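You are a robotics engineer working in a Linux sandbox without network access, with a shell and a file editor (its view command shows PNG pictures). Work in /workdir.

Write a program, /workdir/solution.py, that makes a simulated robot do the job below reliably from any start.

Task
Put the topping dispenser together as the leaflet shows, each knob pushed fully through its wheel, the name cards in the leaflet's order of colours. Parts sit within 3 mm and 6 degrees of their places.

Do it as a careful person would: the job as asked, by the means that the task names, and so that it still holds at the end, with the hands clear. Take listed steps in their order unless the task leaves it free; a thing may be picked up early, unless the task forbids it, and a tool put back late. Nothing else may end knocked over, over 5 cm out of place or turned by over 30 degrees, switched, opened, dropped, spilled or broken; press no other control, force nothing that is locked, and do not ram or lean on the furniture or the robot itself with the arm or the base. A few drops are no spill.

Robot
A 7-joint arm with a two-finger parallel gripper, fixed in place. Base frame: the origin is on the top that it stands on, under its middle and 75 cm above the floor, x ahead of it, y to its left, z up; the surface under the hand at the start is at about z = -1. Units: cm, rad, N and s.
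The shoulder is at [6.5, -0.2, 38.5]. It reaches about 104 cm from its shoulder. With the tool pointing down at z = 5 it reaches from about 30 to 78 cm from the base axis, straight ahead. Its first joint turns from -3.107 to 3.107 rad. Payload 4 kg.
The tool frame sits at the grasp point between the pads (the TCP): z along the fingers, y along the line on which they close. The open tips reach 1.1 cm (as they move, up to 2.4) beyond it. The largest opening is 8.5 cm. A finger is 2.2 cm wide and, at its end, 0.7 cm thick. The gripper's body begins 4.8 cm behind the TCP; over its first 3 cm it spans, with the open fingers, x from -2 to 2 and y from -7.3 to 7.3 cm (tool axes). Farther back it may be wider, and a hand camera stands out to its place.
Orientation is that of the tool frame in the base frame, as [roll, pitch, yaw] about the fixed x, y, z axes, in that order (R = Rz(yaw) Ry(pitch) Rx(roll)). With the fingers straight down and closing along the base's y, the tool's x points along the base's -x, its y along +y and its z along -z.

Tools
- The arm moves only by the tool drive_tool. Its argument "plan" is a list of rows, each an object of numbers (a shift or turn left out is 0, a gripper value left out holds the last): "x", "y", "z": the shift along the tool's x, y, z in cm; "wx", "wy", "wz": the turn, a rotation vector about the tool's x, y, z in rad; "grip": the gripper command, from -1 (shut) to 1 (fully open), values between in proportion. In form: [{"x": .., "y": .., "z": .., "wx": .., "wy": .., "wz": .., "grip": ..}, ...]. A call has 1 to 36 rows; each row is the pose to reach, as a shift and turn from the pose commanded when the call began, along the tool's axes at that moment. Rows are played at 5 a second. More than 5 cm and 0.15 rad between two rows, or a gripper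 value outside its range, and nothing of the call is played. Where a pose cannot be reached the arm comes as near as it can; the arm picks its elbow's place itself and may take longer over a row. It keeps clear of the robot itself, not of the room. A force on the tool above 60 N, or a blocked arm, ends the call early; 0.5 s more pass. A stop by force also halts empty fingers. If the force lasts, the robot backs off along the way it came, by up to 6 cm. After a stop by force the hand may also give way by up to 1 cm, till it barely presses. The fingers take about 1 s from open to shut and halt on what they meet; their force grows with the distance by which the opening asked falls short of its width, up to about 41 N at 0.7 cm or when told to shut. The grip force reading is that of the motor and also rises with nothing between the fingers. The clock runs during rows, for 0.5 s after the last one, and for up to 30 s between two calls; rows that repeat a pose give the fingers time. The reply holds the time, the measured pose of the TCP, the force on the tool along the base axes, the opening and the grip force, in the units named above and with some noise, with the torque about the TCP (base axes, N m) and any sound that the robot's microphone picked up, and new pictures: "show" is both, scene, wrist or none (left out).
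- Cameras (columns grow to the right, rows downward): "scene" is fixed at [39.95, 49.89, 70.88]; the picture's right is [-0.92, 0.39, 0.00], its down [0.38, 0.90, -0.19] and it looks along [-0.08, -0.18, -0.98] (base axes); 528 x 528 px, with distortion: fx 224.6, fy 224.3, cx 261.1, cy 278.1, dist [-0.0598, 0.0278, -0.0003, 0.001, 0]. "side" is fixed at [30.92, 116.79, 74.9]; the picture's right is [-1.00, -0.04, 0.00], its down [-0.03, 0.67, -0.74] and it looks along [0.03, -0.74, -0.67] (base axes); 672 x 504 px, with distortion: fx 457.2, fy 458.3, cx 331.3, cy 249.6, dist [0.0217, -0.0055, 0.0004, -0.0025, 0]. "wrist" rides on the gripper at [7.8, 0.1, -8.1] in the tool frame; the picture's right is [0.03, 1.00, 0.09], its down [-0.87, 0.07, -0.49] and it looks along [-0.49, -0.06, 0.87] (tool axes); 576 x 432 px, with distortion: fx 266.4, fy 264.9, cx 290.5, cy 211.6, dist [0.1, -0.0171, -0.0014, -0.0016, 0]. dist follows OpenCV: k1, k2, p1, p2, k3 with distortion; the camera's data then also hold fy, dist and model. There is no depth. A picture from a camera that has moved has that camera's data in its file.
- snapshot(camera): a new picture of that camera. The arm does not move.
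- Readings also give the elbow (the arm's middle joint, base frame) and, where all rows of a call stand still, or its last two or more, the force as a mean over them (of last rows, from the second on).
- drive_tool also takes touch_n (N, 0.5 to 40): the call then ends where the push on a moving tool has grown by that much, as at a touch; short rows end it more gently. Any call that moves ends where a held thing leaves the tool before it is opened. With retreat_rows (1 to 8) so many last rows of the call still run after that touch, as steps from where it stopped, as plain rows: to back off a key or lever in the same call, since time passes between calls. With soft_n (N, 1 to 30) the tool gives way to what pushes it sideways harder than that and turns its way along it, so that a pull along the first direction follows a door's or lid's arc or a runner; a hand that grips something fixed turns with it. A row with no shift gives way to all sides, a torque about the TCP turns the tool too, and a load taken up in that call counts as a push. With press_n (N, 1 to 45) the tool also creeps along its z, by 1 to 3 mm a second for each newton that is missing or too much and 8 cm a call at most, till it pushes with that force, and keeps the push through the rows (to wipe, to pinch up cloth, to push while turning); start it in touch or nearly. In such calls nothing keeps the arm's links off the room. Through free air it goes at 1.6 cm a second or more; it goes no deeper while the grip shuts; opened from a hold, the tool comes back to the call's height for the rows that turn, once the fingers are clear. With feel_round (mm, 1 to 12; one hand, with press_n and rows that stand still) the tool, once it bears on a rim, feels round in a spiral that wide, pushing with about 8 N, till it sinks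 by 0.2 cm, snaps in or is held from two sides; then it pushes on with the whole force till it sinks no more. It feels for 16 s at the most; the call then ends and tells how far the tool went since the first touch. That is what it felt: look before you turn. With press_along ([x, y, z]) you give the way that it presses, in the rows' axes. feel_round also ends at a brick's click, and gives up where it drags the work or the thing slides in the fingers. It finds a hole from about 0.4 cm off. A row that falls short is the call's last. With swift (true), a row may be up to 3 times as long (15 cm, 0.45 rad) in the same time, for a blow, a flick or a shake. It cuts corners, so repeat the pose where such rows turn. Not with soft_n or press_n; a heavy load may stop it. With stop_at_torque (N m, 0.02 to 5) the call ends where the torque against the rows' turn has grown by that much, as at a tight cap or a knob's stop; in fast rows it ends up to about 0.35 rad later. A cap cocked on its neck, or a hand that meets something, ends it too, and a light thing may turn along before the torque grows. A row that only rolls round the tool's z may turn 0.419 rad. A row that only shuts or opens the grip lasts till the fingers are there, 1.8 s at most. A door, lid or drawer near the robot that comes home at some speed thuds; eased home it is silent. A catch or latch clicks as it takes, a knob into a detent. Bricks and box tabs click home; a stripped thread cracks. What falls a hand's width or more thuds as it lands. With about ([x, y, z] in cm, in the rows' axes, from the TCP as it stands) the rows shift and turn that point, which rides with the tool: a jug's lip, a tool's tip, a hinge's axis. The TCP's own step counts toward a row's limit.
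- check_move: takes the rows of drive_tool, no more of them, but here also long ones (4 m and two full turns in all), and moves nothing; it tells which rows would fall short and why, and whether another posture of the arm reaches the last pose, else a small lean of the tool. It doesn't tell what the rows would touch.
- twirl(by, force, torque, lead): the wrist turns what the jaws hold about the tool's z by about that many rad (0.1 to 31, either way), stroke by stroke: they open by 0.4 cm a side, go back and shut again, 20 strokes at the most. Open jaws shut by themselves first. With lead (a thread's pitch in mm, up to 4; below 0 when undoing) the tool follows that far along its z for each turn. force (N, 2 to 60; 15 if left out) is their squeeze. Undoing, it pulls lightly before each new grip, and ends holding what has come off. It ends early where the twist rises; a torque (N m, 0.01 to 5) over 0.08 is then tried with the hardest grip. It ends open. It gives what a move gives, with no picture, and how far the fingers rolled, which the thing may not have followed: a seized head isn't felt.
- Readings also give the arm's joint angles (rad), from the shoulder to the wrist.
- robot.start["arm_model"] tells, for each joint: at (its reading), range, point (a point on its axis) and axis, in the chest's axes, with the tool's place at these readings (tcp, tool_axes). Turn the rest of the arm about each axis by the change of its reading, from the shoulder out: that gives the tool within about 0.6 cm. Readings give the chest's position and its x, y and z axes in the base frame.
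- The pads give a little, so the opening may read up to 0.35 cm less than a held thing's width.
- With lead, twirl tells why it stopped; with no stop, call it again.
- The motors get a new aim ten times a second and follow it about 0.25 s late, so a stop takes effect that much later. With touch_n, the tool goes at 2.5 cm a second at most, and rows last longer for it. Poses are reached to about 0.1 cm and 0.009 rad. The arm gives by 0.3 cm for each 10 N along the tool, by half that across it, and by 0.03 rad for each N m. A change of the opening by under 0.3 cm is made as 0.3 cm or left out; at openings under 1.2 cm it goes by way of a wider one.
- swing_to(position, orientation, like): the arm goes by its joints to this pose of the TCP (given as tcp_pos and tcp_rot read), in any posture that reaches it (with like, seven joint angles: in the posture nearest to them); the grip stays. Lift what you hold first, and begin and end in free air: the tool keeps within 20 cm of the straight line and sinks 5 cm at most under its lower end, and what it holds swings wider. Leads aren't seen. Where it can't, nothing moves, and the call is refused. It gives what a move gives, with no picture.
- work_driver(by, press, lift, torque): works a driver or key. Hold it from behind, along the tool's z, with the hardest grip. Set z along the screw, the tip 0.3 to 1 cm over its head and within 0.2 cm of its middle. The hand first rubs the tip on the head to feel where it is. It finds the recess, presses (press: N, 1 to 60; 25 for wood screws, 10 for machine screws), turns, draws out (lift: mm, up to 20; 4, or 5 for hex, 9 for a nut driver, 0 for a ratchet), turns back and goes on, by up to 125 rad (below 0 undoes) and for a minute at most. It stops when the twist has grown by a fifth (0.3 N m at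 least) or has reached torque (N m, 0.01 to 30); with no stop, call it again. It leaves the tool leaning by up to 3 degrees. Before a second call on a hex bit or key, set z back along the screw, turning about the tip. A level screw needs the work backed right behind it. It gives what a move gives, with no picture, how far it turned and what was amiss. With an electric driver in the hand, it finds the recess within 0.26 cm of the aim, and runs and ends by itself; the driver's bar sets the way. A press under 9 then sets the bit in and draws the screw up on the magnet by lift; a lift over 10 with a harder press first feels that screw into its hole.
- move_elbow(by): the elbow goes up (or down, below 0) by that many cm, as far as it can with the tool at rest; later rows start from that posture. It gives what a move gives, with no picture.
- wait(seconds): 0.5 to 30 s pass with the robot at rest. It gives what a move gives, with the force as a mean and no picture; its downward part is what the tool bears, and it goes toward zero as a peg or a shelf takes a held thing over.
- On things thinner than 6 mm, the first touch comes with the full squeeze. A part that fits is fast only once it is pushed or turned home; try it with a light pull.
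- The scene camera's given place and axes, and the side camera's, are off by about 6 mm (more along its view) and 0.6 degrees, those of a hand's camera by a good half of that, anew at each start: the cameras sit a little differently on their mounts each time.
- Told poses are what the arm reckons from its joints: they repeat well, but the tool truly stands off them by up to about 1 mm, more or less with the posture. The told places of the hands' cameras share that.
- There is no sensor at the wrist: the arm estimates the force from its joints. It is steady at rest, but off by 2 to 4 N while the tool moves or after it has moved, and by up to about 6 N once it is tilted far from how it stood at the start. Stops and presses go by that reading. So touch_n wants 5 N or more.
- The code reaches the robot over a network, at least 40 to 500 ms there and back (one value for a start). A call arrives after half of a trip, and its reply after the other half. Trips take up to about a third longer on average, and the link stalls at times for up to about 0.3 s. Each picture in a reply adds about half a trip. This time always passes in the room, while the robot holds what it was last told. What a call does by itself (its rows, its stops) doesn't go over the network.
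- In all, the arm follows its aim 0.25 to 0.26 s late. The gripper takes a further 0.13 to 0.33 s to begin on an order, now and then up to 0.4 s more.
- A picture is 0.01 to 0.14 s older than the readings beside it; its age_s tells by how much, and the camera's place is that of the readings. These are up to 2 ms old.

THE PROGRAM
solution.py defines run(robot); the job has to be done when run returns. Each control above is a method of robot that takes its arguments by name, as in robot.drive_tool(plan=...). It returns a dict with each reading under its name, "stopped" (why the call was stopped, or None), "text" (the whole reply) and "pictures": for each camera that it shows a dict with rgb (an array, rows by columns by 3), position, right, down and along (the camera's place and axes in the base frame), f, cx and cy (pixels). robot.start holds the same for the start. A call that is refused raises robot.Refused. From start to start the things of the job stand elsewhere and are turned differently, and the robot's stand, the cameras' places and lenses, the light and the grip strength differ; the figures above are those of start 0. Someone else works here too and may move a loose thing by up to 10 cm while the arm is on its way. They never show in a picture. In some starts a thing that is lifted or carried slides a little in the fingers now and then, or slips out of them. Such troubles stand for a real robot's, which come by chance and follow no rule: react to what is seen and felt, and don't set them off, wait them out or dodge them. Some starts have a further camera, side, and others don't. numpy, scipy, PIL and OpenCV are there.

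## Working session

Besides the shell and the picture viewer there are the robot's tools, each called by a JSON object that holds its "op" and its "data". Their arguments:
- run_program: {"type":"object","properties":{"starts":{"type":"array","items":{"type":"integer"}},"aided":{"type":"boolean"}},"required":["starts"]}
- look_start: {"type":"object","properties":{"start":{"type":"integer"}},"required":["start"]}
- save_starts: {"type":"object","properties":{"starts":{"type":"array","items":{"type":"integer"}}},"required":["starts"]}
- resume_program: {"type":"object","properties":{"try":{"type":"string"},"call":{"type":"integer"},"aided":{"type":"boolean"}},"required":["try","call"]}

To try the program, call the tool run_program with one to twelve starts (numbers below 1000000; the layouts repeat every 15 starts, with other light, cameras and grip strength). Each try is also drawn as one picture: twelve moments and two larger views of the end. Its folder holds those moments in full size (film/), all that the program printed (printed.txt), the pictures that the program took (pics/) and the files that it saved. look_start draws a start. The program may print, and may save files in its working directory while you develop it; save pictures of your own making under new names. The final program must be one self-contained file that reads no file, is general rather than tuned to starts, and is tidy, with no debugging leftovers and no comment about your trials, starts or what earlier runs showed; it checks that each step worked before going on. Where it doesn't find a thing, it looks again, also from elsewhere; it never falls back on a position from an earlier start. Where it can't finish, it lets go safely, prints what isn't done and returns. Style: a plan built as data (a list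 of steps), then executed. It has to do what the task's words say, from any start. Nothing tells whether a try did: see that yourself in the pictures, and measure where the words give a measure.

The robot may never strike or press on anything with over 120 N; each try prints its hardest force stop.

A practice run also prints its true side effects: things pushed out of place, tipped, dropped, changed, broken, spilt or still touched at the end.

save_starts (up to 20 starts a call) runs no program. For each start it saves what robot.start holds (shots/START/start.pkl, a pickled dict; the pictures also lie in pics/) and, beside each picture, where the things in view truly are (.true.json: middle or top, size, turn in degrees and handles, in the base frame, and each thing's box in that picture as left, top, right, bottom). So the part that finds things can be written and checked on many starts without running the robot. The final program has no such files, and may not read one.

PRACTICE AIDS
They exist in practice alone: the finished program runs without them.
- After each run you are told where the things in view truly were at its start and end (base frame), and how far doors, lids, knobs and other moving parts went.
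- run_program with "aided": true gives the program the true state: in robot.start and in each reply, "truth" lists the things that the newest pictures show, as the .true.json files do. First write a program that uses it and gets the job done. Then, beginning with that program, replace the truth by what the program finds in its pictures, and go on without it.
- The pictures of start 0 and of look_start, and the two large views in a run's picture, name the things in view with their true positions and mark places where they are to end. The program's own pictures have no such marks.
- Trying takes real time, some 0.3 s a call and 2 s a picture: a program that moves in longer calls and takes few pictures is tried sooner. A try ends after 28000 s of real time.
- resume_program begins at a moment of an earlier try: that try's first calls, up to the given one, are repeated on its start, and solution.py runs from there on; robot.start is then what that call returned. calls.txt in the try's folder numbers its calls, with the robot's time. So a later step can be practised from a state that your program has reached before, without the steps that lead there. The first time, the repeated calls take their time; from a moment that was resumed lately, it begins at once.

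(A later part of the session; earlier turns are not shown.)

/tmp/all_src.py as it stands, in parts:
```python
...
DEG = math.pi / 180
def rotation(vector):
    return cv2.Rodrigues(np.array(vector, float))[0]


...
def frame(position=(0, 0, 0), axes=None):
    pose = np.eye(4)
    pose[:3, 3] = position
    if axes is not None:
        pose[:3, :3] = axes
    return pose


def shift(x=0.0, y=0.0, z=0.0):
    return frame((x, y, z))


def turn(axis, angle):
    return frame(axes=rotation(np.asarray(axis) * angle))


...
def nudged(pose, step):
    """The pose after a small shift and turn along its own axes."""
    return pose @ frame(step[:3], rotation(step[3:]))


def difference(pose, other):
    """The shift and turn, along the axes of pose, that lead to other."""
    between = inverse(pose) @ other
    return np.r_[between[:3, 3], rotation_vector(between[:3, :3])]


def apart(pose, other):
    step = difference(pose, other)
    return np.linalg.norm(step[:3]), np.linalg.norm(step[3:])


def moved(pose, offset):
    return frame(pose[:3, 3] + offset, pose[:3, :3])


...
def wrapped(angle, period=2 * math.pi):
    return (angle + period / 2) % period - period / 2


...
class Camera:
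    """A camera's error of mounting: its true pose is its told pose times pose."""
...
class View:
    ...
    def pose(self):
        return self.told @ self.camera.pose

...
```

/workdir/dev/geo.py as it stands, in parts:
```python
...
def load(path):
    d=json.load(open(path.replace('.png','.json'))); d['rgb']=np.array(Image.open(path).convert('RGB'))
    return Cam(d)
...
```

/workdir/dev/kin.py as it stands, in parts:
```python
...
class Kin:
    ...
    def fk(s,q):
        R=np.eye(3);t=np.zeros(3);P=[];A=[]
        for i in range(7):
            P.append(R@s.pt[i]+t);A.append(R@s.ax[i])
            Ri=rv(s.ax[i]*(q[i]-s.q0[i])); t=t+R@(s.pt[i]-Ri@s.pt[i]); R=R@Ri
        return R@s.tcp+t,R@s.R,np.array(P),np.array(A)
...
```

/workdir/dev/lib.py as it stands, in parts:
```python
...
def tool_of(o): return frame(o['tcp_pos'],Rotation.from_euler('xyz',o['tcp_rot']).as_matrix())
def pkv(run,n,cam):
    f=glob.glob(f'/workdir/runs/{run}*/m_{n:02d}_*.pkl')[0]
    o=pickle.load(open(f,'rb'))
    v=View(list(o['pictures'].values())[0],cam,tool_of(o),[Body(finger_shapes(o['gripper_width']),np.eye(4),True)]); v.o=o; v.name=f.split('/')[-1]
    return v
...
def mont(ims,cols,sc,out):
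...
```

View /workdir/start0/pics/000_side.png

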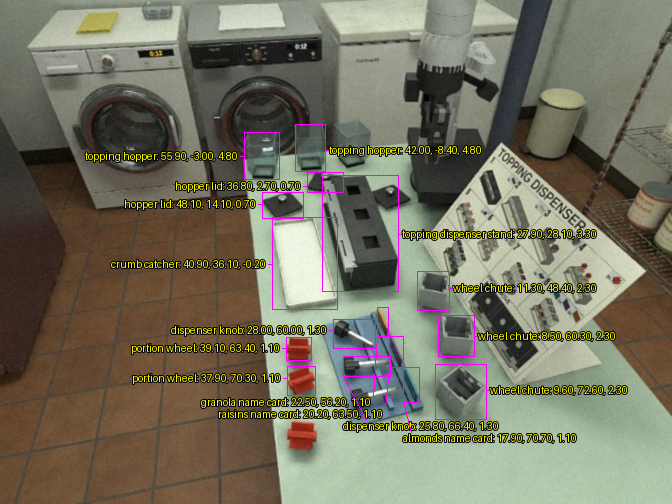

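```bash
cd /workdir; cat shots/0/pics/000_scene.true.json | head -80; python3 - <<'E'
import json,glob
for s in range(15):
    T={}
    for f in glob.glob(f'/workdir/shots/{s}/pics/*.true.json'):
        j=json.load(open(f))
        L=j if isinstance(j,list) else j.get('things',j)
        for t in L: T[t['name']]=t
    print(s,len(T))
E
ls v | head -100; ls runs/004_start7 runs/004_start7/pics | head -60
```

```text
{"time_s": 0.0, "things": [{"name": "topping dispenser stand", "centre": [27.9, 28.1, 3.3], "size": [34.0, 11.8, 8.6], "yaw": 101.0, "tilt": 0, "foot_top_z": [-1.0, 7.6], "box": [222, 185, 319, 298]}, {"name": "crumb catcher", "centre": [40.9, 36.1, -0.2], "size": [29.7, 11.2, 1.6], "yaw": 104.0, "tilt": 0, "foot_top_z": [-1.0, 0.6], "box": [201, 238, 283, 330]}, {"name": "granola name card", "centre": [22.5, 56.2, 1.1], "size": [5.6, 0.4, 3.4], "yaw": 107.0, "tilt": 0, "foot_top_z": [-0.6, 2.8], "box": [314, 311, 330, 326]}, {"name": "wheel chute", "centre": [11.3, 48.4, 2.3], "size": [5.6, 5.6, 6.6], "yaw": 77.0, "tilt": 0, "foot_top_z": [-1.0, 5.6], "box": [331, 268, 360, 291]}, {"name": "portion wheel", "centre": [39.1, 63.4, 1.1], "size": [4.6, 4.8, 4.1], "yaw": 90.0, "tilt": 0, "foot_top_z": [-1.0, 3.1], "box": [272, 353, 291, 373]}, {"name": "dispenser knob", "centre": [28.0, 60.0, 1.3], "size": [3.3, 8.7, 3.3], "yaw": 58.0, "tilt": 0, "foot_top_z": [-0.4, 2.9], "box": [296, 329, 325, 341]}, {"name": "topping hopper", "centre": [55.9, -3.0, 4.8], "size": [8.6, 8.6, 11.5], "yaw": 91.0, "tilt": 0, "foot_top_z": [-1.0, 10.5], "box": [127, 163, 172, 211]}, {"name": "hopper lid", "centre": [48.1, 14.1, 0.7], "size": [8.8, 8.8, 3.3], "yaw": 123.0, "tilt": 0, "foot_top_z": [-1.0, 2.3], "box": [178, 215, 214, 249]}, {"name": "raisins name card", "centre": [20.2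, 63.5, 1.1], "size": [5.6, 0.4, 3.4], "yaw": -73.0, "tilt": 0, "foot_top_z": [-0.6, 2.8], "box": [331, 330, 348, 345]}, {"name": "wheel chute", "centre": [8.5, 60.3, 2.3], "size": [5.6, 5.6, 6.6], "yaw": 85.0, "tilt": 0, "foot_top_z": [-1.0, 5.6], "box": [355, 300, 387, 324]}, {"name": "portion wheel", "centre": [37.9, 70.3, 1.1], "size": [4.6, 4.8, 4.1], "yaw": 115.0, "tilt": 0, "foot_top_z": [-1.0, 3.1], "box": [285, 374, 305, 395]}, {"name": "dispenser knob", "centre": [25.8, 66.4, 1.3], "size": [3.3, 8.7, 3.3], "yaw": 98.0, "tilt": 0, "foot_top_z": [-0.4, 2.9], "box": [311, 346, 339, 368]}, {"name": "topping hopper", "centre": [42.0, -8.4, 4.8], "size": [8.6, 8.6, 11.5], "yaw": 98.0, "tilt": 0, "foot_top_z": [-1.0, 10.5], "box": [163, 135, 206, 184]}, {"name": "hopper lid", "centre": [36.8, 2.7, 0.7], "size": [8.8, 8.8, 3.3], "yaw": 76.0, "tilt": 0, "foot_top_z": [-1.0, 2.3], "box": [202, 178, 230, 205]}, {"name": "almonds name card", "centre": [17.9, 70.7, 1.1], "size": [5.6, 0.4, 3.4], "yaw": 107.0, "tilt": 0, "foot_top_z": [-0.6, 2.8], "box": [348, 349, 366, 366]}, {"name": "wheel chute", "centre": [9.6, 72.6, 2.3], "size": [5.6, 5.6, 6.6], "yaw": 130.0, "tilt": 0, "foot_top_z": [-1.0, 5.6], "box": [371, 339, 405, 368]}]}0 10
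1 10
2 10
3 10
4 10
5 10
6 10
7 10
8 10
9 10
10 10
11 10
12 10
13 10
14 10
a.png
b.png
c.png
sc0.png
sc1.png
sc2.png
t1.png
t2.png
runs/004_start7:
calls.txt
film
film.png
pics
printed.txt
solution.py

runs/004_start7/pics:
000_scene.json
000_scene.png
000_side.json
000_side.png
000_wrist.json
000_wrist.png
002_wrist.json
002_wrist.png
003_wrist.json
003_wrist.png
005_wrist.json
005_wrist.png
006_wrist.json
006_wrist.png
008_wrist.json
008_wrist.png
009_wrist.json
009_wrist.png
010_wrist.json
010_wrist.png
012_wrist.json
012_wrist.png
013_wrist.json
013_wrist.png
015_wrist.json
015_wrist.png
016_wrist.json
016_wrist.png
018_wrist.json
018_wrist.png
019_wrist.json
019_wrist.png
021_wrist.json
021_wrist.png
023_wrist.json
023_wrist.png
025_wrist.json
025_wrist.png
027_wrist.json
027_wrist.png
028_wrist.json
028_wrist.png
029_wrist.json
029_wrist.png
031_wrist.json
031_wrist.png
032_wrist.json
032_wrist.png
033_wrist.json
033_wrist.png
035_wrist.json
```

```bash
cd /workdir; python3 - <<'E'
import sys; sys.path.insert(0,'dev')
from lib import *
ims=[]
for s in range(15):
    o=pickle.load(open(f'shots/{s}/start.pkl','rb'))
    ims.append(cv2.resize(o['pictures']['wrist']['rgb'],(384,288),interpolation=cv2.INTER_AREA))
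    print(s,np.round(o['tcp_pos'],1),np.round(o['tcp_rot'],2),np.round(o['joint angles'],2),list(o['pictures']),np.round(o['pictures']['scene']['position']),o['pictures']['scene']['rgb'].shape,round(o['pictures']['scene']['f']))
mont(ims,4,1,'a.png')
ims=[]
for s in range(15):
    o=pickle.load(open(f'shots/{s}/start.pkl','rb'))
    im=o['pictures']['scene']['rgb']; ims.append(cv2.resize(im,None,fx=384/im.shape[1],fy=384/im.shape[1],interpolation=cv2.INTER_AREA))
mont(ims,4,1,'b.png')
E
```

```text
0 [16.1 43.1 35.1] [ 3.14 -0.    3.14] [ 1.28  0.37 -0.08  1.58  0.03  1.19  1.78] ['scene', 'wrist', 'side'] [40. 50. 71.] (528, 528, 3) 225
1 [49.1  5.  32.8] [-3.14  0.   -3.14] [-0.52  0.56 -1.    1.64  0.5   1.22  2.56] ['scene', 'wrist', 'side'] [22. 65. 72.] (528, 528, 3) 220
2 [33.5 31.6 36. ] [3.14 0.   3.14] [ 0.78  0.31 -0.09  1.64  0.03  1.19  2.26] ['scene', 'wrist', 'side'] [ 40. -50.  72.] (528, 528, 3) 253
3 [ 8.9 48.9 31.7] [ 3.14  0.   -3.14] [ 1.43  0.51 -0.12  1.48  0.06  1.16  1.58] ['scene', 'wrist', 'side'] [22. 65. 56.] (528, 528, 3) 267
4 [26.8 37.4 35. ] [3.14 0.   3.14] [ 1.01  0.34 -0.07  1.64  0.03  1.17  2.06] ['scene', 'wrist', 'side'] [40. 65. 56.] (528, 528, 3) 200
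5 [50.4 18.9 34.4] [ 3.14 -0.   -3.14] [-0.03  0.56 -0.71  1.44  0.37  1.28  2.43] ['scene', 'wrist', 'side'] [ 22. -50.  71.] (528, 528, 3) 225
6 [27.9 36.6 35.4] [3.14 0.   3.14] [ 0.97  0.33 -0.07  1.63  0.03  1.18  2.09] ['scene', 'wrist', 'side'] [40. 50. 72.] (528, 528, 3) 227
7 [15.3 43.4 30. ] [3.14 0.   3.14] [ 1.27  0.43 -0.12  1.68  0.06  1.04  1.73] ['scene', 'wrist', 'side'] [40. 65. 71.] (528, 528, 3) 249
8 [48.2 25.2 37.4] [-3.14  0.    3.14] [ 0.26  0.5  -0.45  1.35  0.22  1.34  2.43] ['scene', 'wrist', 'side'] [ 5. 65. 72.] (528, 528, 3) 252
9 [31.8 28.1 31.8] [-3.14  0.    3.14] [ 0.72  0.28 -0.14  1.84  0.04  1.02  2.27] ['scene', 'wrist', 'side'] [ 40. -50.  72.] (528, 528, 3) 228
10 [ 34.3 -41.1  29. ] [3.14 0.   3.14] [-0.93  0.55  0.06  1.5  -0.04  1.09 -2.14] ['scene', 'wrist', 'side'] [40. 50. 56.] (528, 528, 3) 227
11 [ 20.9 -41.4  31.7] [ 3.14  0.   -3.14] [-1.19  0.39  0.05  1.66 -0.02  1.09 -1.89] ['scene', 'wrist', 'side'] [ 22. -65.  71.] (528, 528, 3) 237
12 [45.8 32.5 30.4] [ 3.14  0.   -3.14] [ 0.56  0.58 -0.2   1.41  0.12  1.16  2.37] ['scene', 'wrist', 'side'] [ 40. -50.  71.] (528, 528, 3) 200
13 [ 38.8 -24.7  30.2] [-3.14  0.    3.14] [-0.41  0.36  0.32  1.79 -0.13  1.01 -2.36] ['scene', 'wrist', 'side'] [ 40. -64.  71.] (528, 528, 3) 316
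14 [-2.9 45.9 34. ] [ 3.14  0.   -3.14] [ 1.7   0.43 -0.09  1.52  0.04  1.18  1.35] ['scene', 'wrist', 'side'] [22. 65. 72.] (528, 528, 3) 274
```

View /workdir/v/a.png

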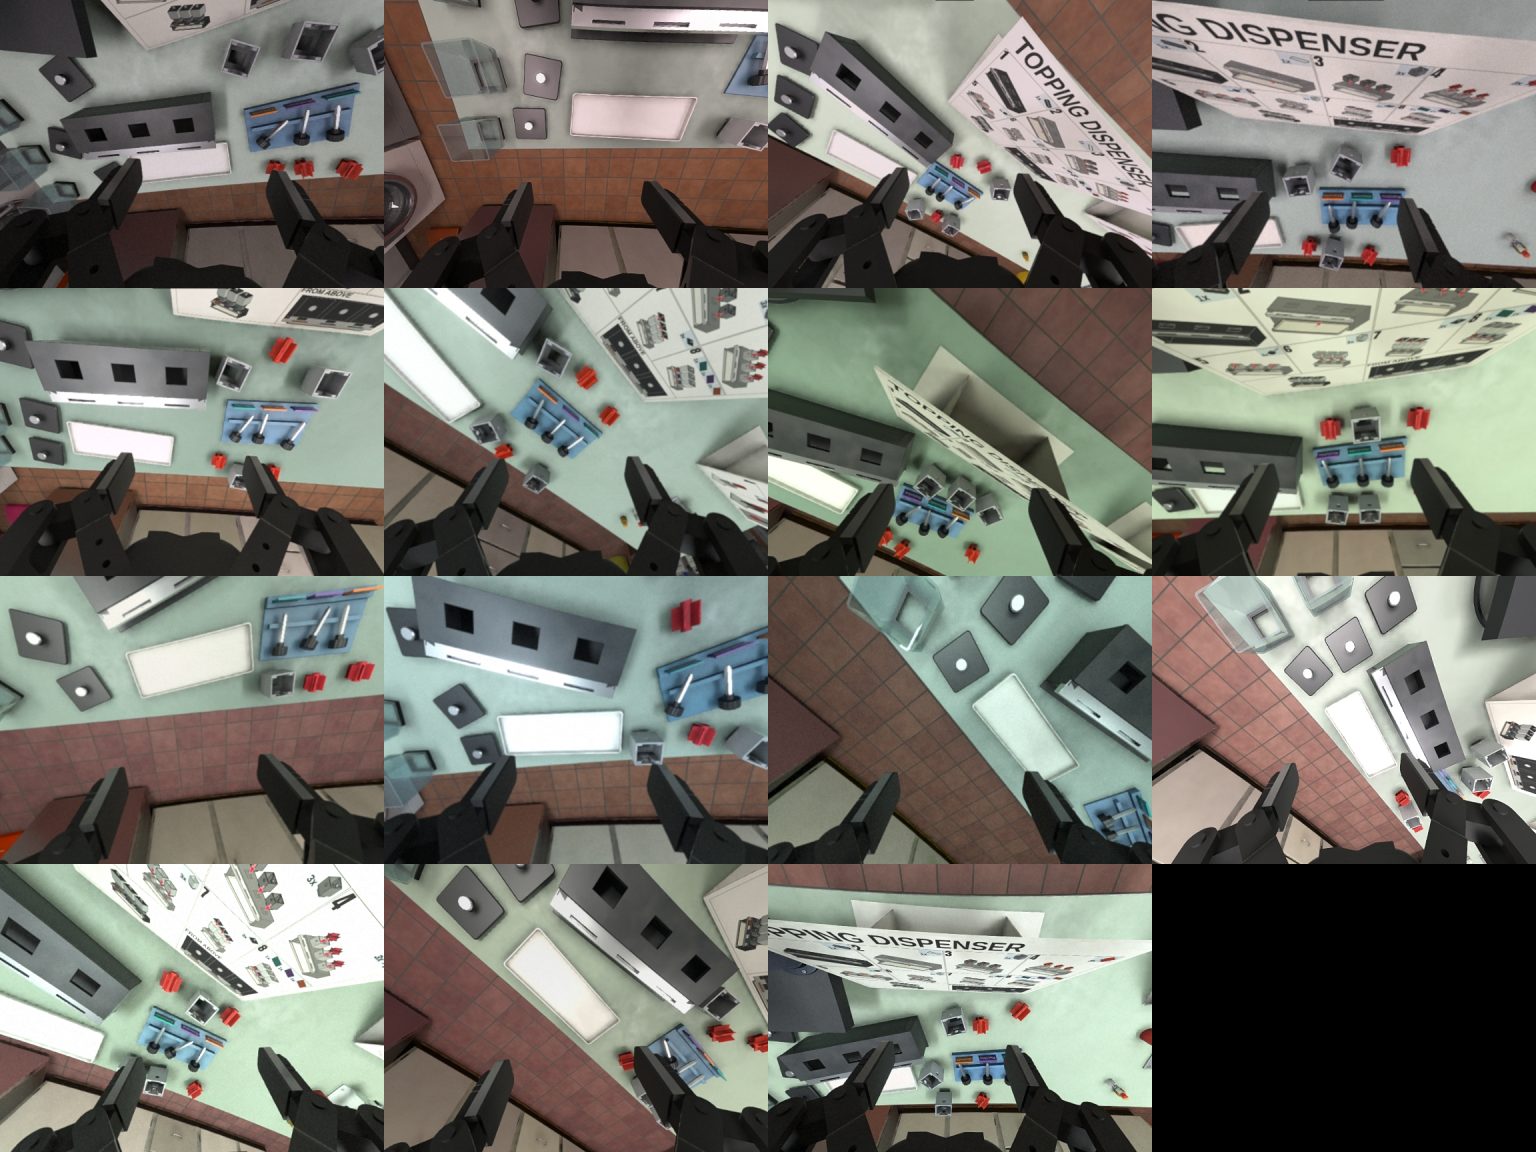

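View /workdir/v/b.png

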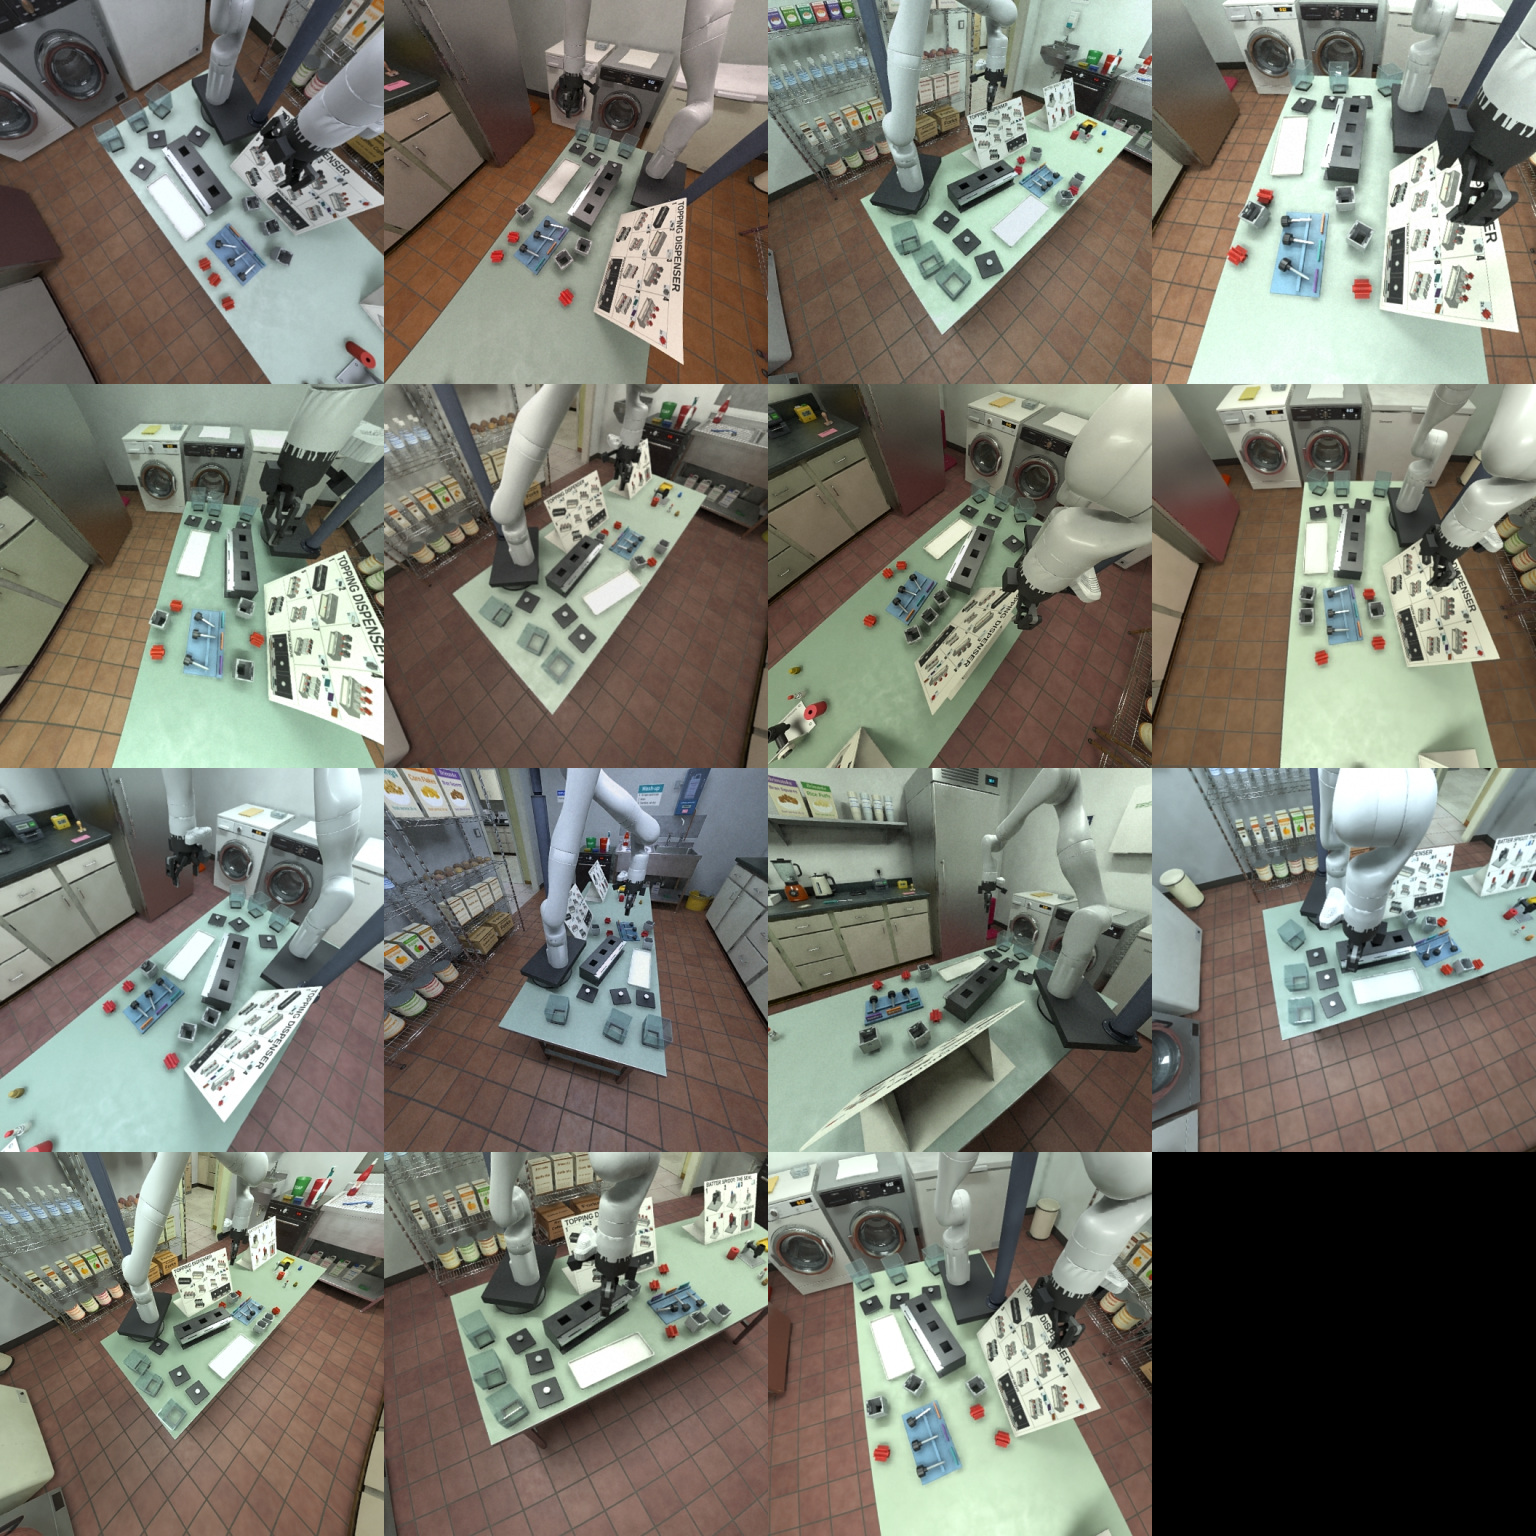

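```bash
cd /workdir; python3 - <<'E'
import sys; sys.path.insert(0,'dev')
from lib import *
cam=Camera()
mont([pkv('008',n,cam).rgb for n in (13,14,15,16,17,18,21,24,6)],3,1,'a.png')
E
```

```text
(no output)
```

View /workdir/v/a.png

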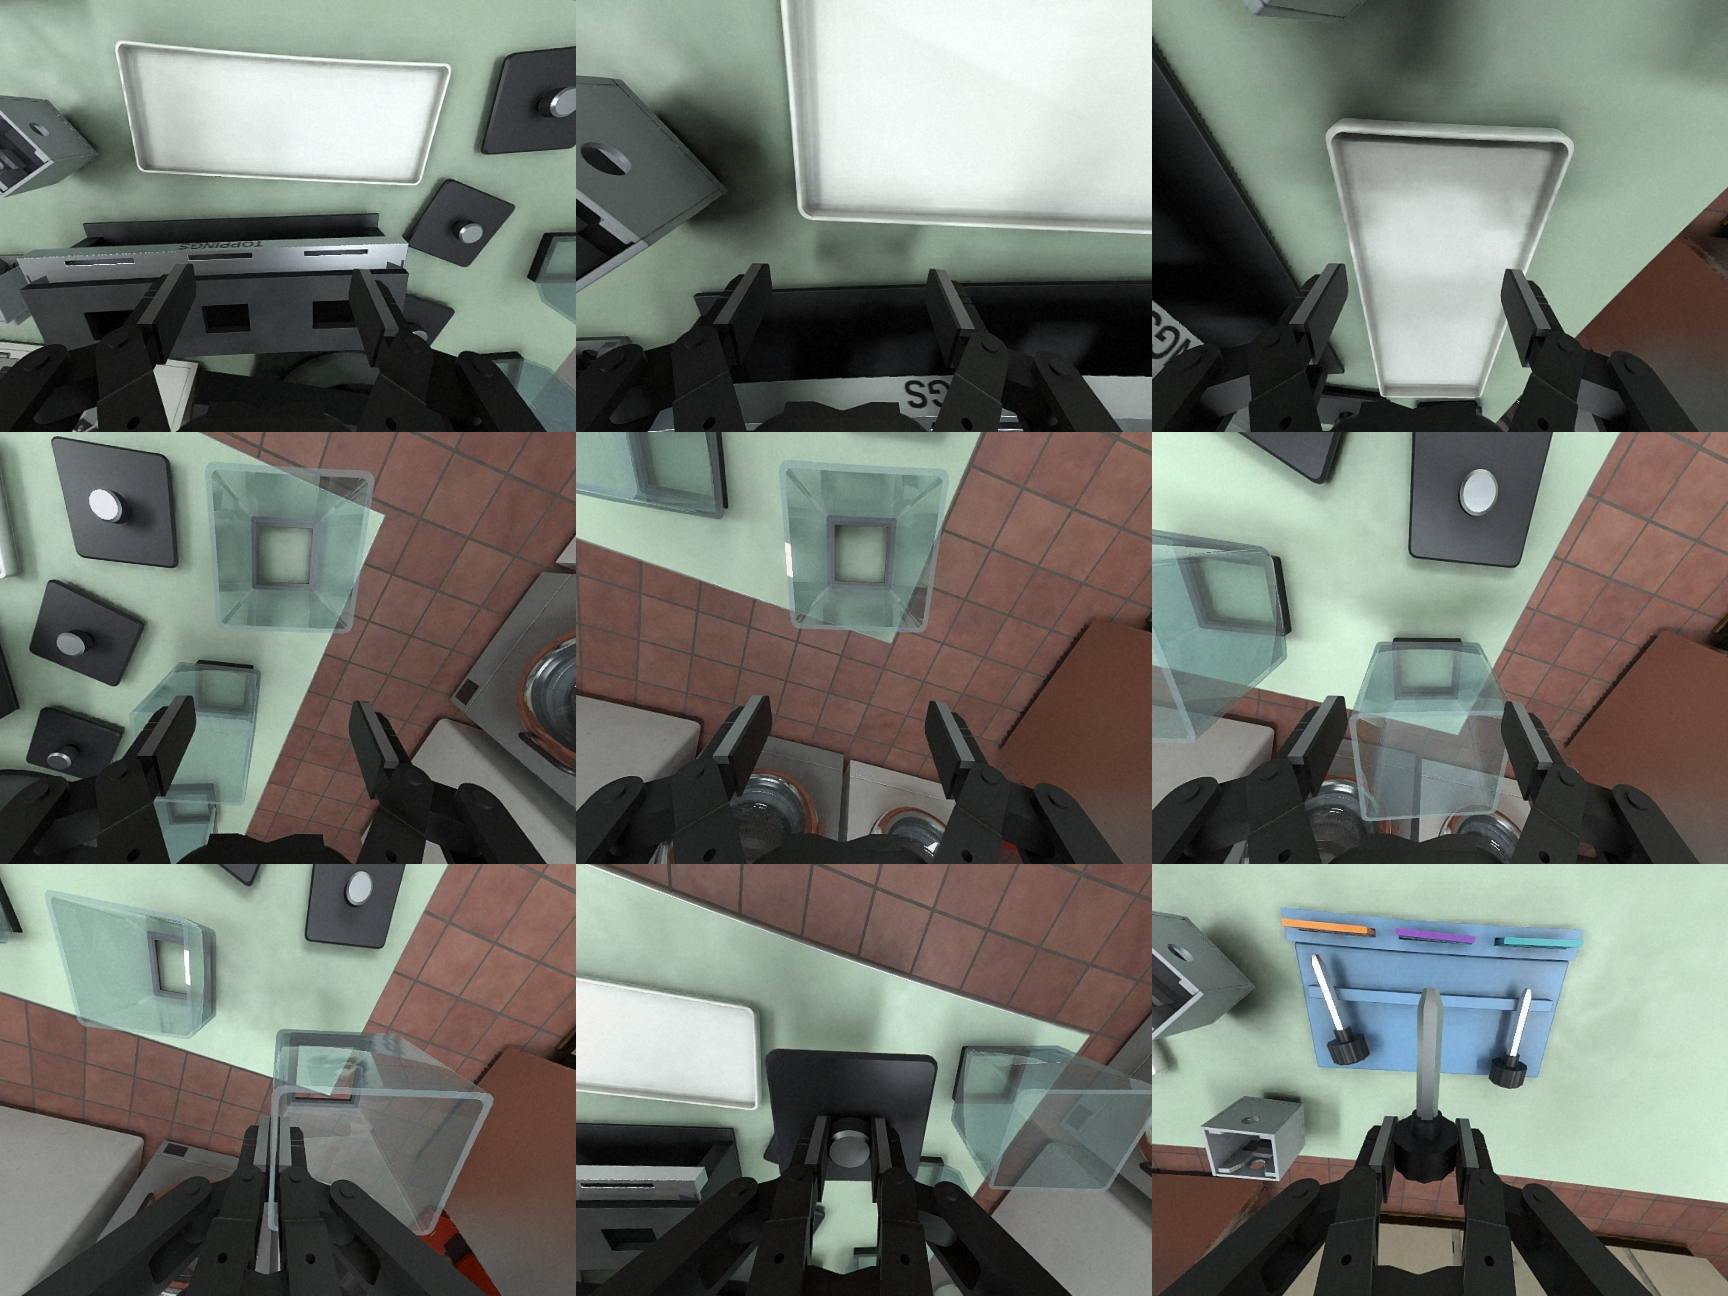

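```bash
cd /workdir; python3 - <<'E'
import sys; sys.path.insert(0,'dev')
from lib import *
from kin import Kin
for s in (0,1,10,17):
    o=pickle.load(open(f'shots/{s}/start.pkl','rb'))
    k=Kin(o); t,R,P,A=k.fk(np.zeros(7))
    print(s,t,'\n',R,'\n',np.c_[P,A,k.lim])
print(o.keys()); print(o['pictures']['wrist'].keys())
for s in range(15):
    o=pickle.load(open(f'shots/{s}/start.pkl','rb'))
    T={}
    for f in glob.glob(f'/workdir/shots/{s}/pics/*.true.json'):
        for t in json.load(open(f))['things']: T[(t['name'],tuple(t['centre']))]=t
    L=sorted(T.values(),key=lambda t:t['name'])
    st=[t for t in L if 'stand' in t['name']][0]
    print(s,'yaw',st['yaw'],st['centre'],' '.join(f"{t['name'].split()[-1][:2]}:{np.hypot(t['centre'][0]-6,t['centre'][1]):.0f}/{np.degrees(np.arctan2(t['centre'][1],t['centre'][0]-6)):.0f}" for t in L if 'stand' not in t['name']))
E
cat runs/008_start14/calls.txt | head -20; tail -5 runs/008_start14/printed.txt
```

```text
0 [  5.991   0.131 142.936] 
 [[-1. -0. -0.]
 [ 0. -1.  0.]
 [-0.  0.  1.]] 
 [[  6.     -0.002  25.65    0.      0.      1.     -3.054   3.054]
 [  6.004  -0.543  38.48    0.      1.      0.     -2.199   2.199]
 [  6.002  -1.18   59.521   0.      0.     -1.     -3.054   3.054]
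 [  6.002  -0.534  80.555   0.      1.      0.      0.035   2.531]
 [  6.001   0.098 101.392   0.      0.     -1.     -3.054   3.054]
 [  5.996   0.111 111.986   0.      1.      0.     -2.042   2.042]
 [  5.995   0.131 128.736   0.     -0.     -1.     -3.054   3.054]]
1 [  6.004   0.142 142.917] 
 [[-1. -0.  0.]
 [ 0. -1.  0.]
 [ 0.  0.  1.]] 
 [[  6.      0.009  25.62    0.      0.      1.     -3.054   3.054]
 [  6.001  -0.533  38.45    0.      1.      0.     -2.199   2.199]
 [  5.994  -1.167  59.489   0.      0.     -1.     -3.054   3.054]
 [  5.999  -0.536  80.53    0.      1.      0.      0.035   2.531]
 [  5.997   0.099 101.37    0.      0.     -1.     -3.054   3.054]
 [  6.003   0.119 111.967   0.      1.     -0.     -2.042   2.042]
 [  6.005   0.138 128.707  -0.     -0.     -1.     -3.054   3.054]]
10 [  6.005   0.115 142.94 ] 
 [[-1. -0.  0.]
 [ 0. -1. -0.]
 [ 0. -0.  1.]] 
 [[  6.01   -0.012  25.64    0.      0.      1.     -3.054   3.054]
 [  6.01   -0.548  38.47    0.      1.      0.     -2.199   2.199]
 [  6.004  -1.185  59.514  -0.     -0.     -1.     -3.054   3.054]
 [  6.004  -0.551  80.55    0.      1.      0.      0.035   2.531]
 [  6.004   0.091 101.397  -0.      0.     -1.     -3.054   3.054]
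 [  6.008   0.106 111.99    0.      1.      0.     -2.042   2.042]
 [  6.001   0.12  128.74   -0.      0.     -1.     -3.054   3.054]]
17 [  6.015   0.113 142.96 ] 
 [[-1. -0.  0.]
 [ 0. -1. -0.]
 [ 0. -0.  1.]] 
 [[  6.01   -0.012  25.66    0.      0.      1.     -3.054   3.054]
 [  6.012  -0.547  38.49    0.      1.      0.     -2.199   2.199]
 [  6.006  -1.188  59.529  -0.     -0.     -1.     -3.054   3.054]
 [  6.004  -0.556  80.57    0.      1.     -0.      0.035   2.531]
 [  6.006   0.089 101.421  -0.      0.     -1.     -3.054   3.054]
 [  6.006   0.11  112.01    0.      1.     -0.     -2.042   2.042]
 [  6.011   0.119 128.76   -0.      0.     -1.     -3.054   3.054]]
dict_keys(['stopped', 'text', 'time', 'tcp_pos', 'tcp_rot', 'force', 'moment', 'gripper_width', 'grip_force', 'joint angles', 'elbow', 'chest position', 'chest axes', 'pictures', 'arm_model'])
dict_keys(['position', 'right', 'down', 'along', 'f', 'cx', 'cy', 'fy', 'dist', 'model', 'age_s', 'rgb'])
0 yaw 101.0 [27.9, 28.1, 3.3] ca:72/80 ca:50/46 kn:64/70 kn:69/73 ca:59/74 li:44/19 li:31/5 wh:72/62 wh:77/66 ca:65/77 ho:50/-3 ho:37/-13 ch:49/84 ch:60/88 ch:73/87
1 yaw 84.0 [28.4, 21.9, 4.0] ca:68/63 ca:48/23 kn:56/52 kn:62/55 ca:61/61 li:46/-9 li:34/-5 wh:69/76 wh:74/50 ca:54/58 ho:50/-22 ho:36/-26 ch:51/69 ch:60/67 ch:66/42
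2 yaw 46.0 [36.2, 12.7, 4.3] ca:57/26 ca:50/0 kn:62/21 kn:66/23 ca:71/31 li:45/-32 li:33/-30 wh:63/39 wh:79/16 ca:64/29 ho:44/-51 ho:34/-59 ch:83/20 ch:71/12 ch:73/39
3 yaw 88.0 [28.1, 13.4, 4.3] ca:60/65 ca:46/19 kn:57/54 kn:61/59 ca:53/61 li:44/-10 li:33/-19 wh:60/41 wh:64/78 ca:66/68 ho:52/-26 ho:37/-36 ch:43/62 ch:52/73 ch:65/46
4 yaw 89.0 [26.3, 23.4, 3.9] ca:57/61 ca:44/22 kn:62/57 kn:66/59 ca:64/64 li:45/-9 li:33/-7 wh:65/45 wh:59/75 ca:71/67 ho:48/-26 ho:36/-28 ch:50/67 ch:73/46 ch:70/73
5 yaw 49.0 [30.9, -1.0, 3.6] ca:64/22 ca:44/-21 kn:55/10 kn:61/14 ca:51/15 li:43/-57 li:31/-57 wh:51/27 wh:67/-1 ca:57/19 ho:48/-74 ho:37/-83 ch:44/21 ch:58/-2 ch:76/6
6 yaw 72.0 [38.2, 5.9, 4.2] ca:61/29 ca:46/-10 kn:61/20 kn:65/23 ca:67/33 li:46/-39 li:32/-48 wh:67/11 wh:74/14 ca:55/24 ho:52/-54 ho:40/-67 ch:52/32 ch:60/37 ch:69/40
7 yaw 81.0 [32.8, 15.6, 3.5] ca:54/60 ca:46/19 kn:51/49 kn:58/55 ca:60/65 li:43/-9 li:31/-15 wh:63/72 wh:45/63 ca:48/55 ho:49/-30 ho:37/-37 ch:67/47 ch:52/68 ch:61/42
8 yaw 114.0 [25.6, 26.0, 4.2] ca:56/61 ca:48/37 kn:60/56 kn:66/60 ca:70/68 li:44/3 li:33/-5 wh:68/81 wh:76/53 ca:63/65 ho:47/-20 ho:36/-30 ch:48/78 ch:58/77 ch:66/48
9 yaw 79.0 [24.9, 18.4, 3.8] ca:53/65 ca:46/31 kn:56/60 kn:63/65 ca:64/75 li:45/4 li:34/-1 wh:48/73 wh:67/56 ca:58/70 ho:52/-16 ho:41/-27 ch:59/47 ch:44/85 ch:75/59
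10 yaw 56.0 [37.4, -6.7, 3.7] ca:58/6 ca:46/-33 kn:62/1 kn:68/3 ca:65/8 li:46/-62 li:34/-68 wh:49/12 wh:69/-11 ca:72/11 ho:51/-75 ho:41/-84 ch:60/-14 ch:55/20 ch:71/19
11 yaw 27.0 [29.0, -21.9, 3.5] ca:50/-7 ca:48/-49 kn:50/-17 kn:55/-12 ca:56/-2 li:51/-78 li:39/-83 wh:74/-12 wh:61/-21 ca:45/-14 ho:56/-90 ho:44/-98 ch:37/3 ch:48/1 ch:67/-17
12 yaw 40.0 [36.2, 3.7, 3.8] ca:54/26 ca:50/-11 kn:59/20 kn:64/24 ca:68/32 li:47/-45 li:35/-50 wh:65/39 wh:81/21 ca:61/29 ho:52/-61 ho:37/-72 ch:71/15 ch:57/36 ch:65/10
13 yaw 49.0 [32.4, -9.7, 4.1] ca:66/14 ca:45/-34 kn:57/1 kn:63/5 ca:60/11 li:45/-67 li:33/-68 wh:62/25 wh:59/-9 ca:53/7 ho:51/-80 ho:40/-92 ch:68/-4 ch:78/1 ch:42/11
14 yaw 105.0 [22.5, 20.6, 4.0] ca:68/74 ca:38/29 kn:57/62 kn:64/66 ca:54/67 li:41/-7 li:27/-7 wh:55/82 wh:65/88 ca:61/71 ho:47/-25 ho:32/-35 ch:47/83 ch:48/56 ch:60/48
1 1.5 s drive_tool
2 11.5 s swing_to
3 13.3 s drive_tool
4 13.4 s snapshot
5 14.7 s drive_tool
6 16.8 s swing_to
7 18.6 s drive_tool
8 18.7 s snapshot
9 20.0 s drive_tool
10 24.6 s swing_to
11 26.4 s drive_tool
12 26.5 s snapshot
13 27.9 s drive_tool
14 33.0 s swing_to
15 34.8 s drive_tool
16 34.9 s snapshot
17 36.3 s drive_tool
18 46.6 s swing_to
19 48.4 s drive_tool
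20 48.5 s snapshot
chest axes: [[1.0, 0.0, 0.0], [0.0, 1.0, 0.0], [0.0, 0.0, 1.0]]
swing 5.1 4.5 [ 0.8   0.7   0.    0.62 -0.03  0.97  1.61] [-0.02  0.   -0.05 -0.    0.04  0.   -0.01] [-0.01  0.02  0.06] None
refused it found no way there; nothing moved
swing 5.2 3.9 [-0.12  0.51 -0.    1.93 -0.    0.69  0.4 ] [ 0.01  0.    0.01  0.   -0.01 -0.    0.01] [-0.01  0.03 -0.02] None
grip 0.1 4.63 0.1
```

```bash
cd /workdir; cat > src/e_arm.py <<'E'

# ----------------------------------------------------------------------------------------------
# The arm
# ----------------------------------------------------------------------------------------------

SHOULDER = np.array([6.0, 0.0, 38.5])
UPPER_ARM, FOREARM, WRIST_TO_TCP = 42.1, 31.4, 30.95
FULL_OPENING = 8.5
POINTING_DOWN = turn(X, math.pi)


class Trouble(Exception):
    """Something didn't go as planned; the step is tried again."""


class Dropped(Trouble):
    pass


def joints_for(pose):
    """Joints 1, 2, 4, 5, 6 and 7 for a tool pose with the elbow up, or None beyond their ranges."""
    out = pose[:3, 3] - WRIST_TO_TCP * pose[:3, 2] - SHOULDER
    stretch = np.linalg.norm(out)
    if not 25.3 < stretch < 72.9 or math.hypot(*out[:2]) < 14:
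        return None
    base = math.atan2(out[1], out[0])
    elbow = math.acos((stretch ** 2 - UPPER_ARM ** 2 - FOREARM ** 2) / (2 * UPPER_ARM * FOREARM))
    lift = math.acos(out[2] / stretch) - math.atan2(FOREARM * math.sin(elbow), UPPER_ARM + FOREARM * math.cos(elbow))
    wrist = rotation(-Y * (lift + elbow)) @ rotation(-Z * base) @ pose[:3, :3] * (-1, -1, 1)
    joints = np.array([base, lift, elbow, -math.atan2(wrist[1, 2], wrist[0, 2]), math.acos(min(wrist[2, 2], 1)),
                       -math.atan2(wrist[2, 1], -wrist[2, 0])])
    return joints if abs(base) < 2.5 and abs(joints[3]) < 1.6 and 0.25 < joints[4] < 1.95 else None


def pose_for(joints):
    base, lift, elbow, roll, bend, spin = joints
    return (frame(SHOULDER) @ turn(Z, base) @ turn(Y, lift) @ shift(z=UPPER_ARM) @ turn(Y, elbow) @ shift(z=FOREARM)
            @ turn(Z, -roll) @ turn(Y, bend) @ turn(Z, math.pi - spin) @ shift(z=WRIST_TO_TCP))


def strain(joints):
    """How near a posture is to the ends of the joints' ranges."""
    return (max(abs(joints[5]) - 2.3, 0) * 2.5 + max(0.5 - joints[2], 0) * 2 + max(joints[2] - 2.35, 0) * 4
            + max(joints[4] - 1.75, 0) * 3 + max(0.5 - joints[4], 0) * 3)


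def steps_between(pose, goal, longest):
    """Poses along the straight way to a goal, no further apart than a row may be."""
    step = difference(pose, goal)
    count = math.ceil(max(np.linalg.norm(step[:3]) / longest, np.linalg.norm(step[3:]) / 0.14, 1))
    return [nudged(pose, step * (k + 1) / count) for k in range(count)]


class Arm:
    def __init__(self, robot):
        self.robot, self.grip = robot, 1.0
        self.note(robot.start)

    def note(self, reply):
        self.pose = frame(reply["tcp_pos"], Rotation.from_euler("xyz", reply["tcp_rot"]).as_matrix())
        self.opening, self.joints = reply["gripper_width"], np.array(reply["joint angles"])
        self.stopped, self.reply = reply["stopped"], reply
        if "left the tool" in (self.stopped or ""):
            raise Dropped("it slipped out of the fingers")

    def follow(self, way, longest=4.5, rest=0, **options):
        """Drives through the poses of a way and rests for some rows. False if it was stopped."""
        poses = [self.pose]
        for goal in way:
            poses += steps_between(poses[-1], goal, longest)
        poses = poses[1:] + poses[-1:] * rest
        while poses:
            rows = [difference(self.pose, pose) for pose in poses[:36]]
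            rows = list(itertools.takewhile(lambda row: np.linalg.norm(row[3:]) < 2.9, rows))
            plan = [dict(zip(("x", "y", "z", "wx", "wy", "wz"), map(float, row)), grip=self.grip) for row in rows]
            self.note(self.robot.drive_tool(plan=plan, **options))
            if self.stopped:
                return False
            reached, poses = poses[len(rows) - 1], poses[len(rows):]
            if apart(self.pose, reached)[0] > 2.5:
                return False
            poses = steps_between(self.pose, poses[0], longest) + poses[1:] if poses else []
        return True

    def open_to(self, cm):
        """Sets the opening that the next rows ask for."""
        self.grip = float(np.clip(2 * cm / FULL_OPENING - 1, -1, 1))

    def set_opening(self, cm):
        self.open_to(cm)
        self.note(self.robot.drive_tool(plan=[dict(grip=self.grip)] * 2))

    def posture(self):
        """The joints of the present pose as if the elbow were up, wound as the wrist truly is."""
        joints = joints_for(self.pose)
        if joints is not None:
            joints[5] = self.joints[6] + wrapped(joints[5] - self.joints[6])
        return joints

    def raise_elbow(self):
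        if abs(self.joints[2]) > 0.5:
            self.note(self.robot.move_elbow(by=20.0))
E
python3 - <<'E'
import sys; sys.path.insert(0,'/workdir/dev')
from lib import *
for s in range(15):
    o=pickle.load(open(f'/workdir/shots/{s}/start.pkl','rb'))
    p=tool_of(o); j=joints_for(p)
    print(s,j,np.array(o['joint angles']),apart(p,pose_for(j)))
for f in sorted(glob.glob('/workdir/runs/008*/m_*.pkl'))[:12]:
    o=pickle.load(open(f,'rb')); p=tool_of(o); print(joints_for(p),np.array(o['joint angles']))
E
cat > solution.py <<'E'
import sys
sys.path.insert(0,'/workdir/dev')
from lib import *
def run(robot):
    a=Arm(robot); n=[0]
    def snap(name):
        o=dict(a.reply); o['pictures']=robot.snapshot(camera='wrist')['pictures']; n[0]+=1
        pickle.dump(o,open(f'm_{n[0]:02d}_{name}.pkl','wb'))
    def go(goal):
        j0=a.posture(); j1=joints_for(goal)
        if j1 is None: print('unreachable'); return False
        k=1
        while True:
            way=[pose_for(j0+(j1-j0)*(i+1)/k) for i in range(k)]
            if all(len(steps_between(p,q,4.5))==1 for p,q in zip([a.pose]+way,way)): break
            k+=1
        t=a.reply['time']
        ok=a.follow(way,rest=1); print(ok,round(a.reply['time']-t,1),j1,a.joints,np.round(apart(a.pose,goal),3),a.stopped)
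        return ok
    pickle.dump(robot.start,open('m_00_start.pkl','wb'))
    a.follow([moved(a.pose,Z*(42-a.pose[2,3]))])
    b0=joints_for(a.pose)[0]
    B=[-75,-50,-25,0,25,50,75]
    if b0>0: B=B[::-1]
    side=1 if b0>0 else -1
    for b in B:
        goal=shift(6,0,0)@turn(Z,b*DEG)@shift(50,0,42)@turn(Z,side*90*DEG)@turn(Y,-15*DEG)@POINTING_DOWN
        if go(goal): snap('survey')
E
```

```text
0 [ 1.339  0.366  1.588 -0.003  1.185  1.804] [ 1.281  0.368 -0.079  1.585  0.028  1.187  1.777] (np.float64(7.105427357601002e-15), np.float64(3.524892116963754e-17))
1 [0.115 0.371 1.66  0.001 1.111 3.026] [-0.524  0.564 -0.998  1.635  0.499  1.22   2.562] (np.float64(7.105427357601002e-15), np.float64(1.3536046928531283e-16))
2 [ 0.854  0.306  1.646 -0.     1.189  2.286] [ 0.785  0.309 -0.087  1.644  0.03   1.19   2.26 ] (np.float64(1.5888218580782548e-14), np.float64(2.4765147343091057e-16))
3 [1.512 0.504 1.483 0.    1.155 1.629] [ 1.431  0.508 -0.124  1.48   0.065  1.157  1.576] (np.float64(1.9459014222361976e-14), np.float64(2.742429988163315e-16))
4 [1.064 0.336 1.637 0.    1.169 2.078] [ 1.009  0.337 -0.072  1.635  0.026  1.169  2.056] (np.float64(1.0048591735576161e-14), np.float64(3.067489737332478e-16))
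5 [ 0.402  0.463  1.459 -0.001  1.221  2.742] [-0.028  0.562 -0.709  1.442  0.372  1.276  2.428] (np.float64(1.7404671430534633e-14), np.float64(1.8048310780057396e-16))
6 [1.032 0.33  1.634 0.    1.178 2.11 ] [ 0.974  0.33  -0.073  1.632  0.026  1.18   2.087] (np.float64(1.7404671430534633e-14), np.float64(3.489378510035383e-16))
7 [ 1.359  0.423  1.68  -0.     1.037  1.783] [ 1.269  0.428 -0.122  1.676  0.059  1.04   1.73 ] (np.float64(9.565974336450906e-15), np.float64(1.2646318086919266e-16))
8 [ 0.538  0.461  1.362 -0.     1.318  2.602] [ 0.262  0.503 -0.45   1.349  0.216  1.337  2.426] (np.float64(7.944109290391274e-15), np.float64(1.6672982880959904e-16))
9 [0.829 0.273 1.846 0.    1.024 2.312] [ 0.717  0.276 -0.136  1.843  0.044  1.025  2.269] (np.float64(1.507288760336424e-14), np.float64(1.084558813683623e-16))
10 [-0.969  0.549  1.5   -0.003  1.093 -2.172] [-0.93   0.546  0.065  1.501 -0.04   1.094 -2.138] (np.float64(2.929642751054232e-14), np.float64(3.4040177219447574e-16))
11 [-1.225  0.396  1.661  0.     1.083 -1.916] [-1.19   0.394  0.052  1.662 -0.023  1.086 -1.892] (np.float64(8.702335715267317e-15), np.float64(2.245947125377001e-16))
12 [ 0.685  0.568  1.417 -0.001  1.156  2.457] [ 0.562  0.579 -0.199  1.41   0.119  1.162  2.365] (np.float64(1.0048591735576161e-14), np.float64(1.3497638743456812e-16))
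13 [-0.645  0.354  1.785 -0.     1.003 -2.496] [-0.412  0.356  0.318  1.792 -0.129  1.012 -2.363] (np.float64(1.2306961192854808e-14), np.float64(5.851122140284655e-16))
14 [1.762 0.431 1.527 0.    1.183 1.381] [ 1.698  0.433 -0.093  1.524  0.042  1.185  1.347] (np.float64(1.6904581122178434e-14), np.float64(1.7283996659963382e-16))
[ 1.596  1.011  1.534  0.091  0.594 -1.547] [ 1.607  1.011  0.024  1.532  0.054  0.595 -1.515]
[ 1.291  1.07   1.349 -0.324  0.854 -0.941] [ 1.269  1.07  -0.038  1.349 -0.281  0.846 -0.969]
[ 1.377  0.925  1.821 -0.048  0.348  0.357] [ 1.354  0.925 -0.028  1.82   0.021  0.349  0.298]
[ 1.269  1.106  1.233  0.117  0.769 -1.212] [ 1.279  1.105  0.028  1.234  0.082  0.77  -1.187]
[1.134 1.177 1.018 0.002 0.949 2.15 ] [ 1.121  1.178 -0.028  1.018  0.035  0.951  2.136]
[1.102 1.086 0.882 0.003 1.173 2.176] [ 1.107  1.086  0.019  0.881 -0.016  1.176  2.187]
[ 0.801  0.697  0.628 -0.041  0.964  1.617] [ 0.801  0.695  0.007  0.63  -0.049  0.963  1.621]
[ 0.804  0.695  0.632 -0.035  0.959  0.829] [ 0.801  0.695  0.002  0.632 -0.04   0.96   0.833]
[ 0.832  0.889  1.208  0.003  1.047 -0.822] [ 0.84   0.888  0.023  1.208 -0.019  1.047 -0.805]
[ 0.806  0.697  0.628 -0.028  0.964  0.821] [ 0.801  0.698 -0.009  0.625 -0.023  0.967  0.822]
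[ 0.805  0.699  0.624 -0.031  0.966  0.046] [ 0.819  0.696  0.051  0.625 -0.079  0.969  0.065]
None [ 0.803  0.44   0.016  1.506  0.518 -0.108  1.059]
```

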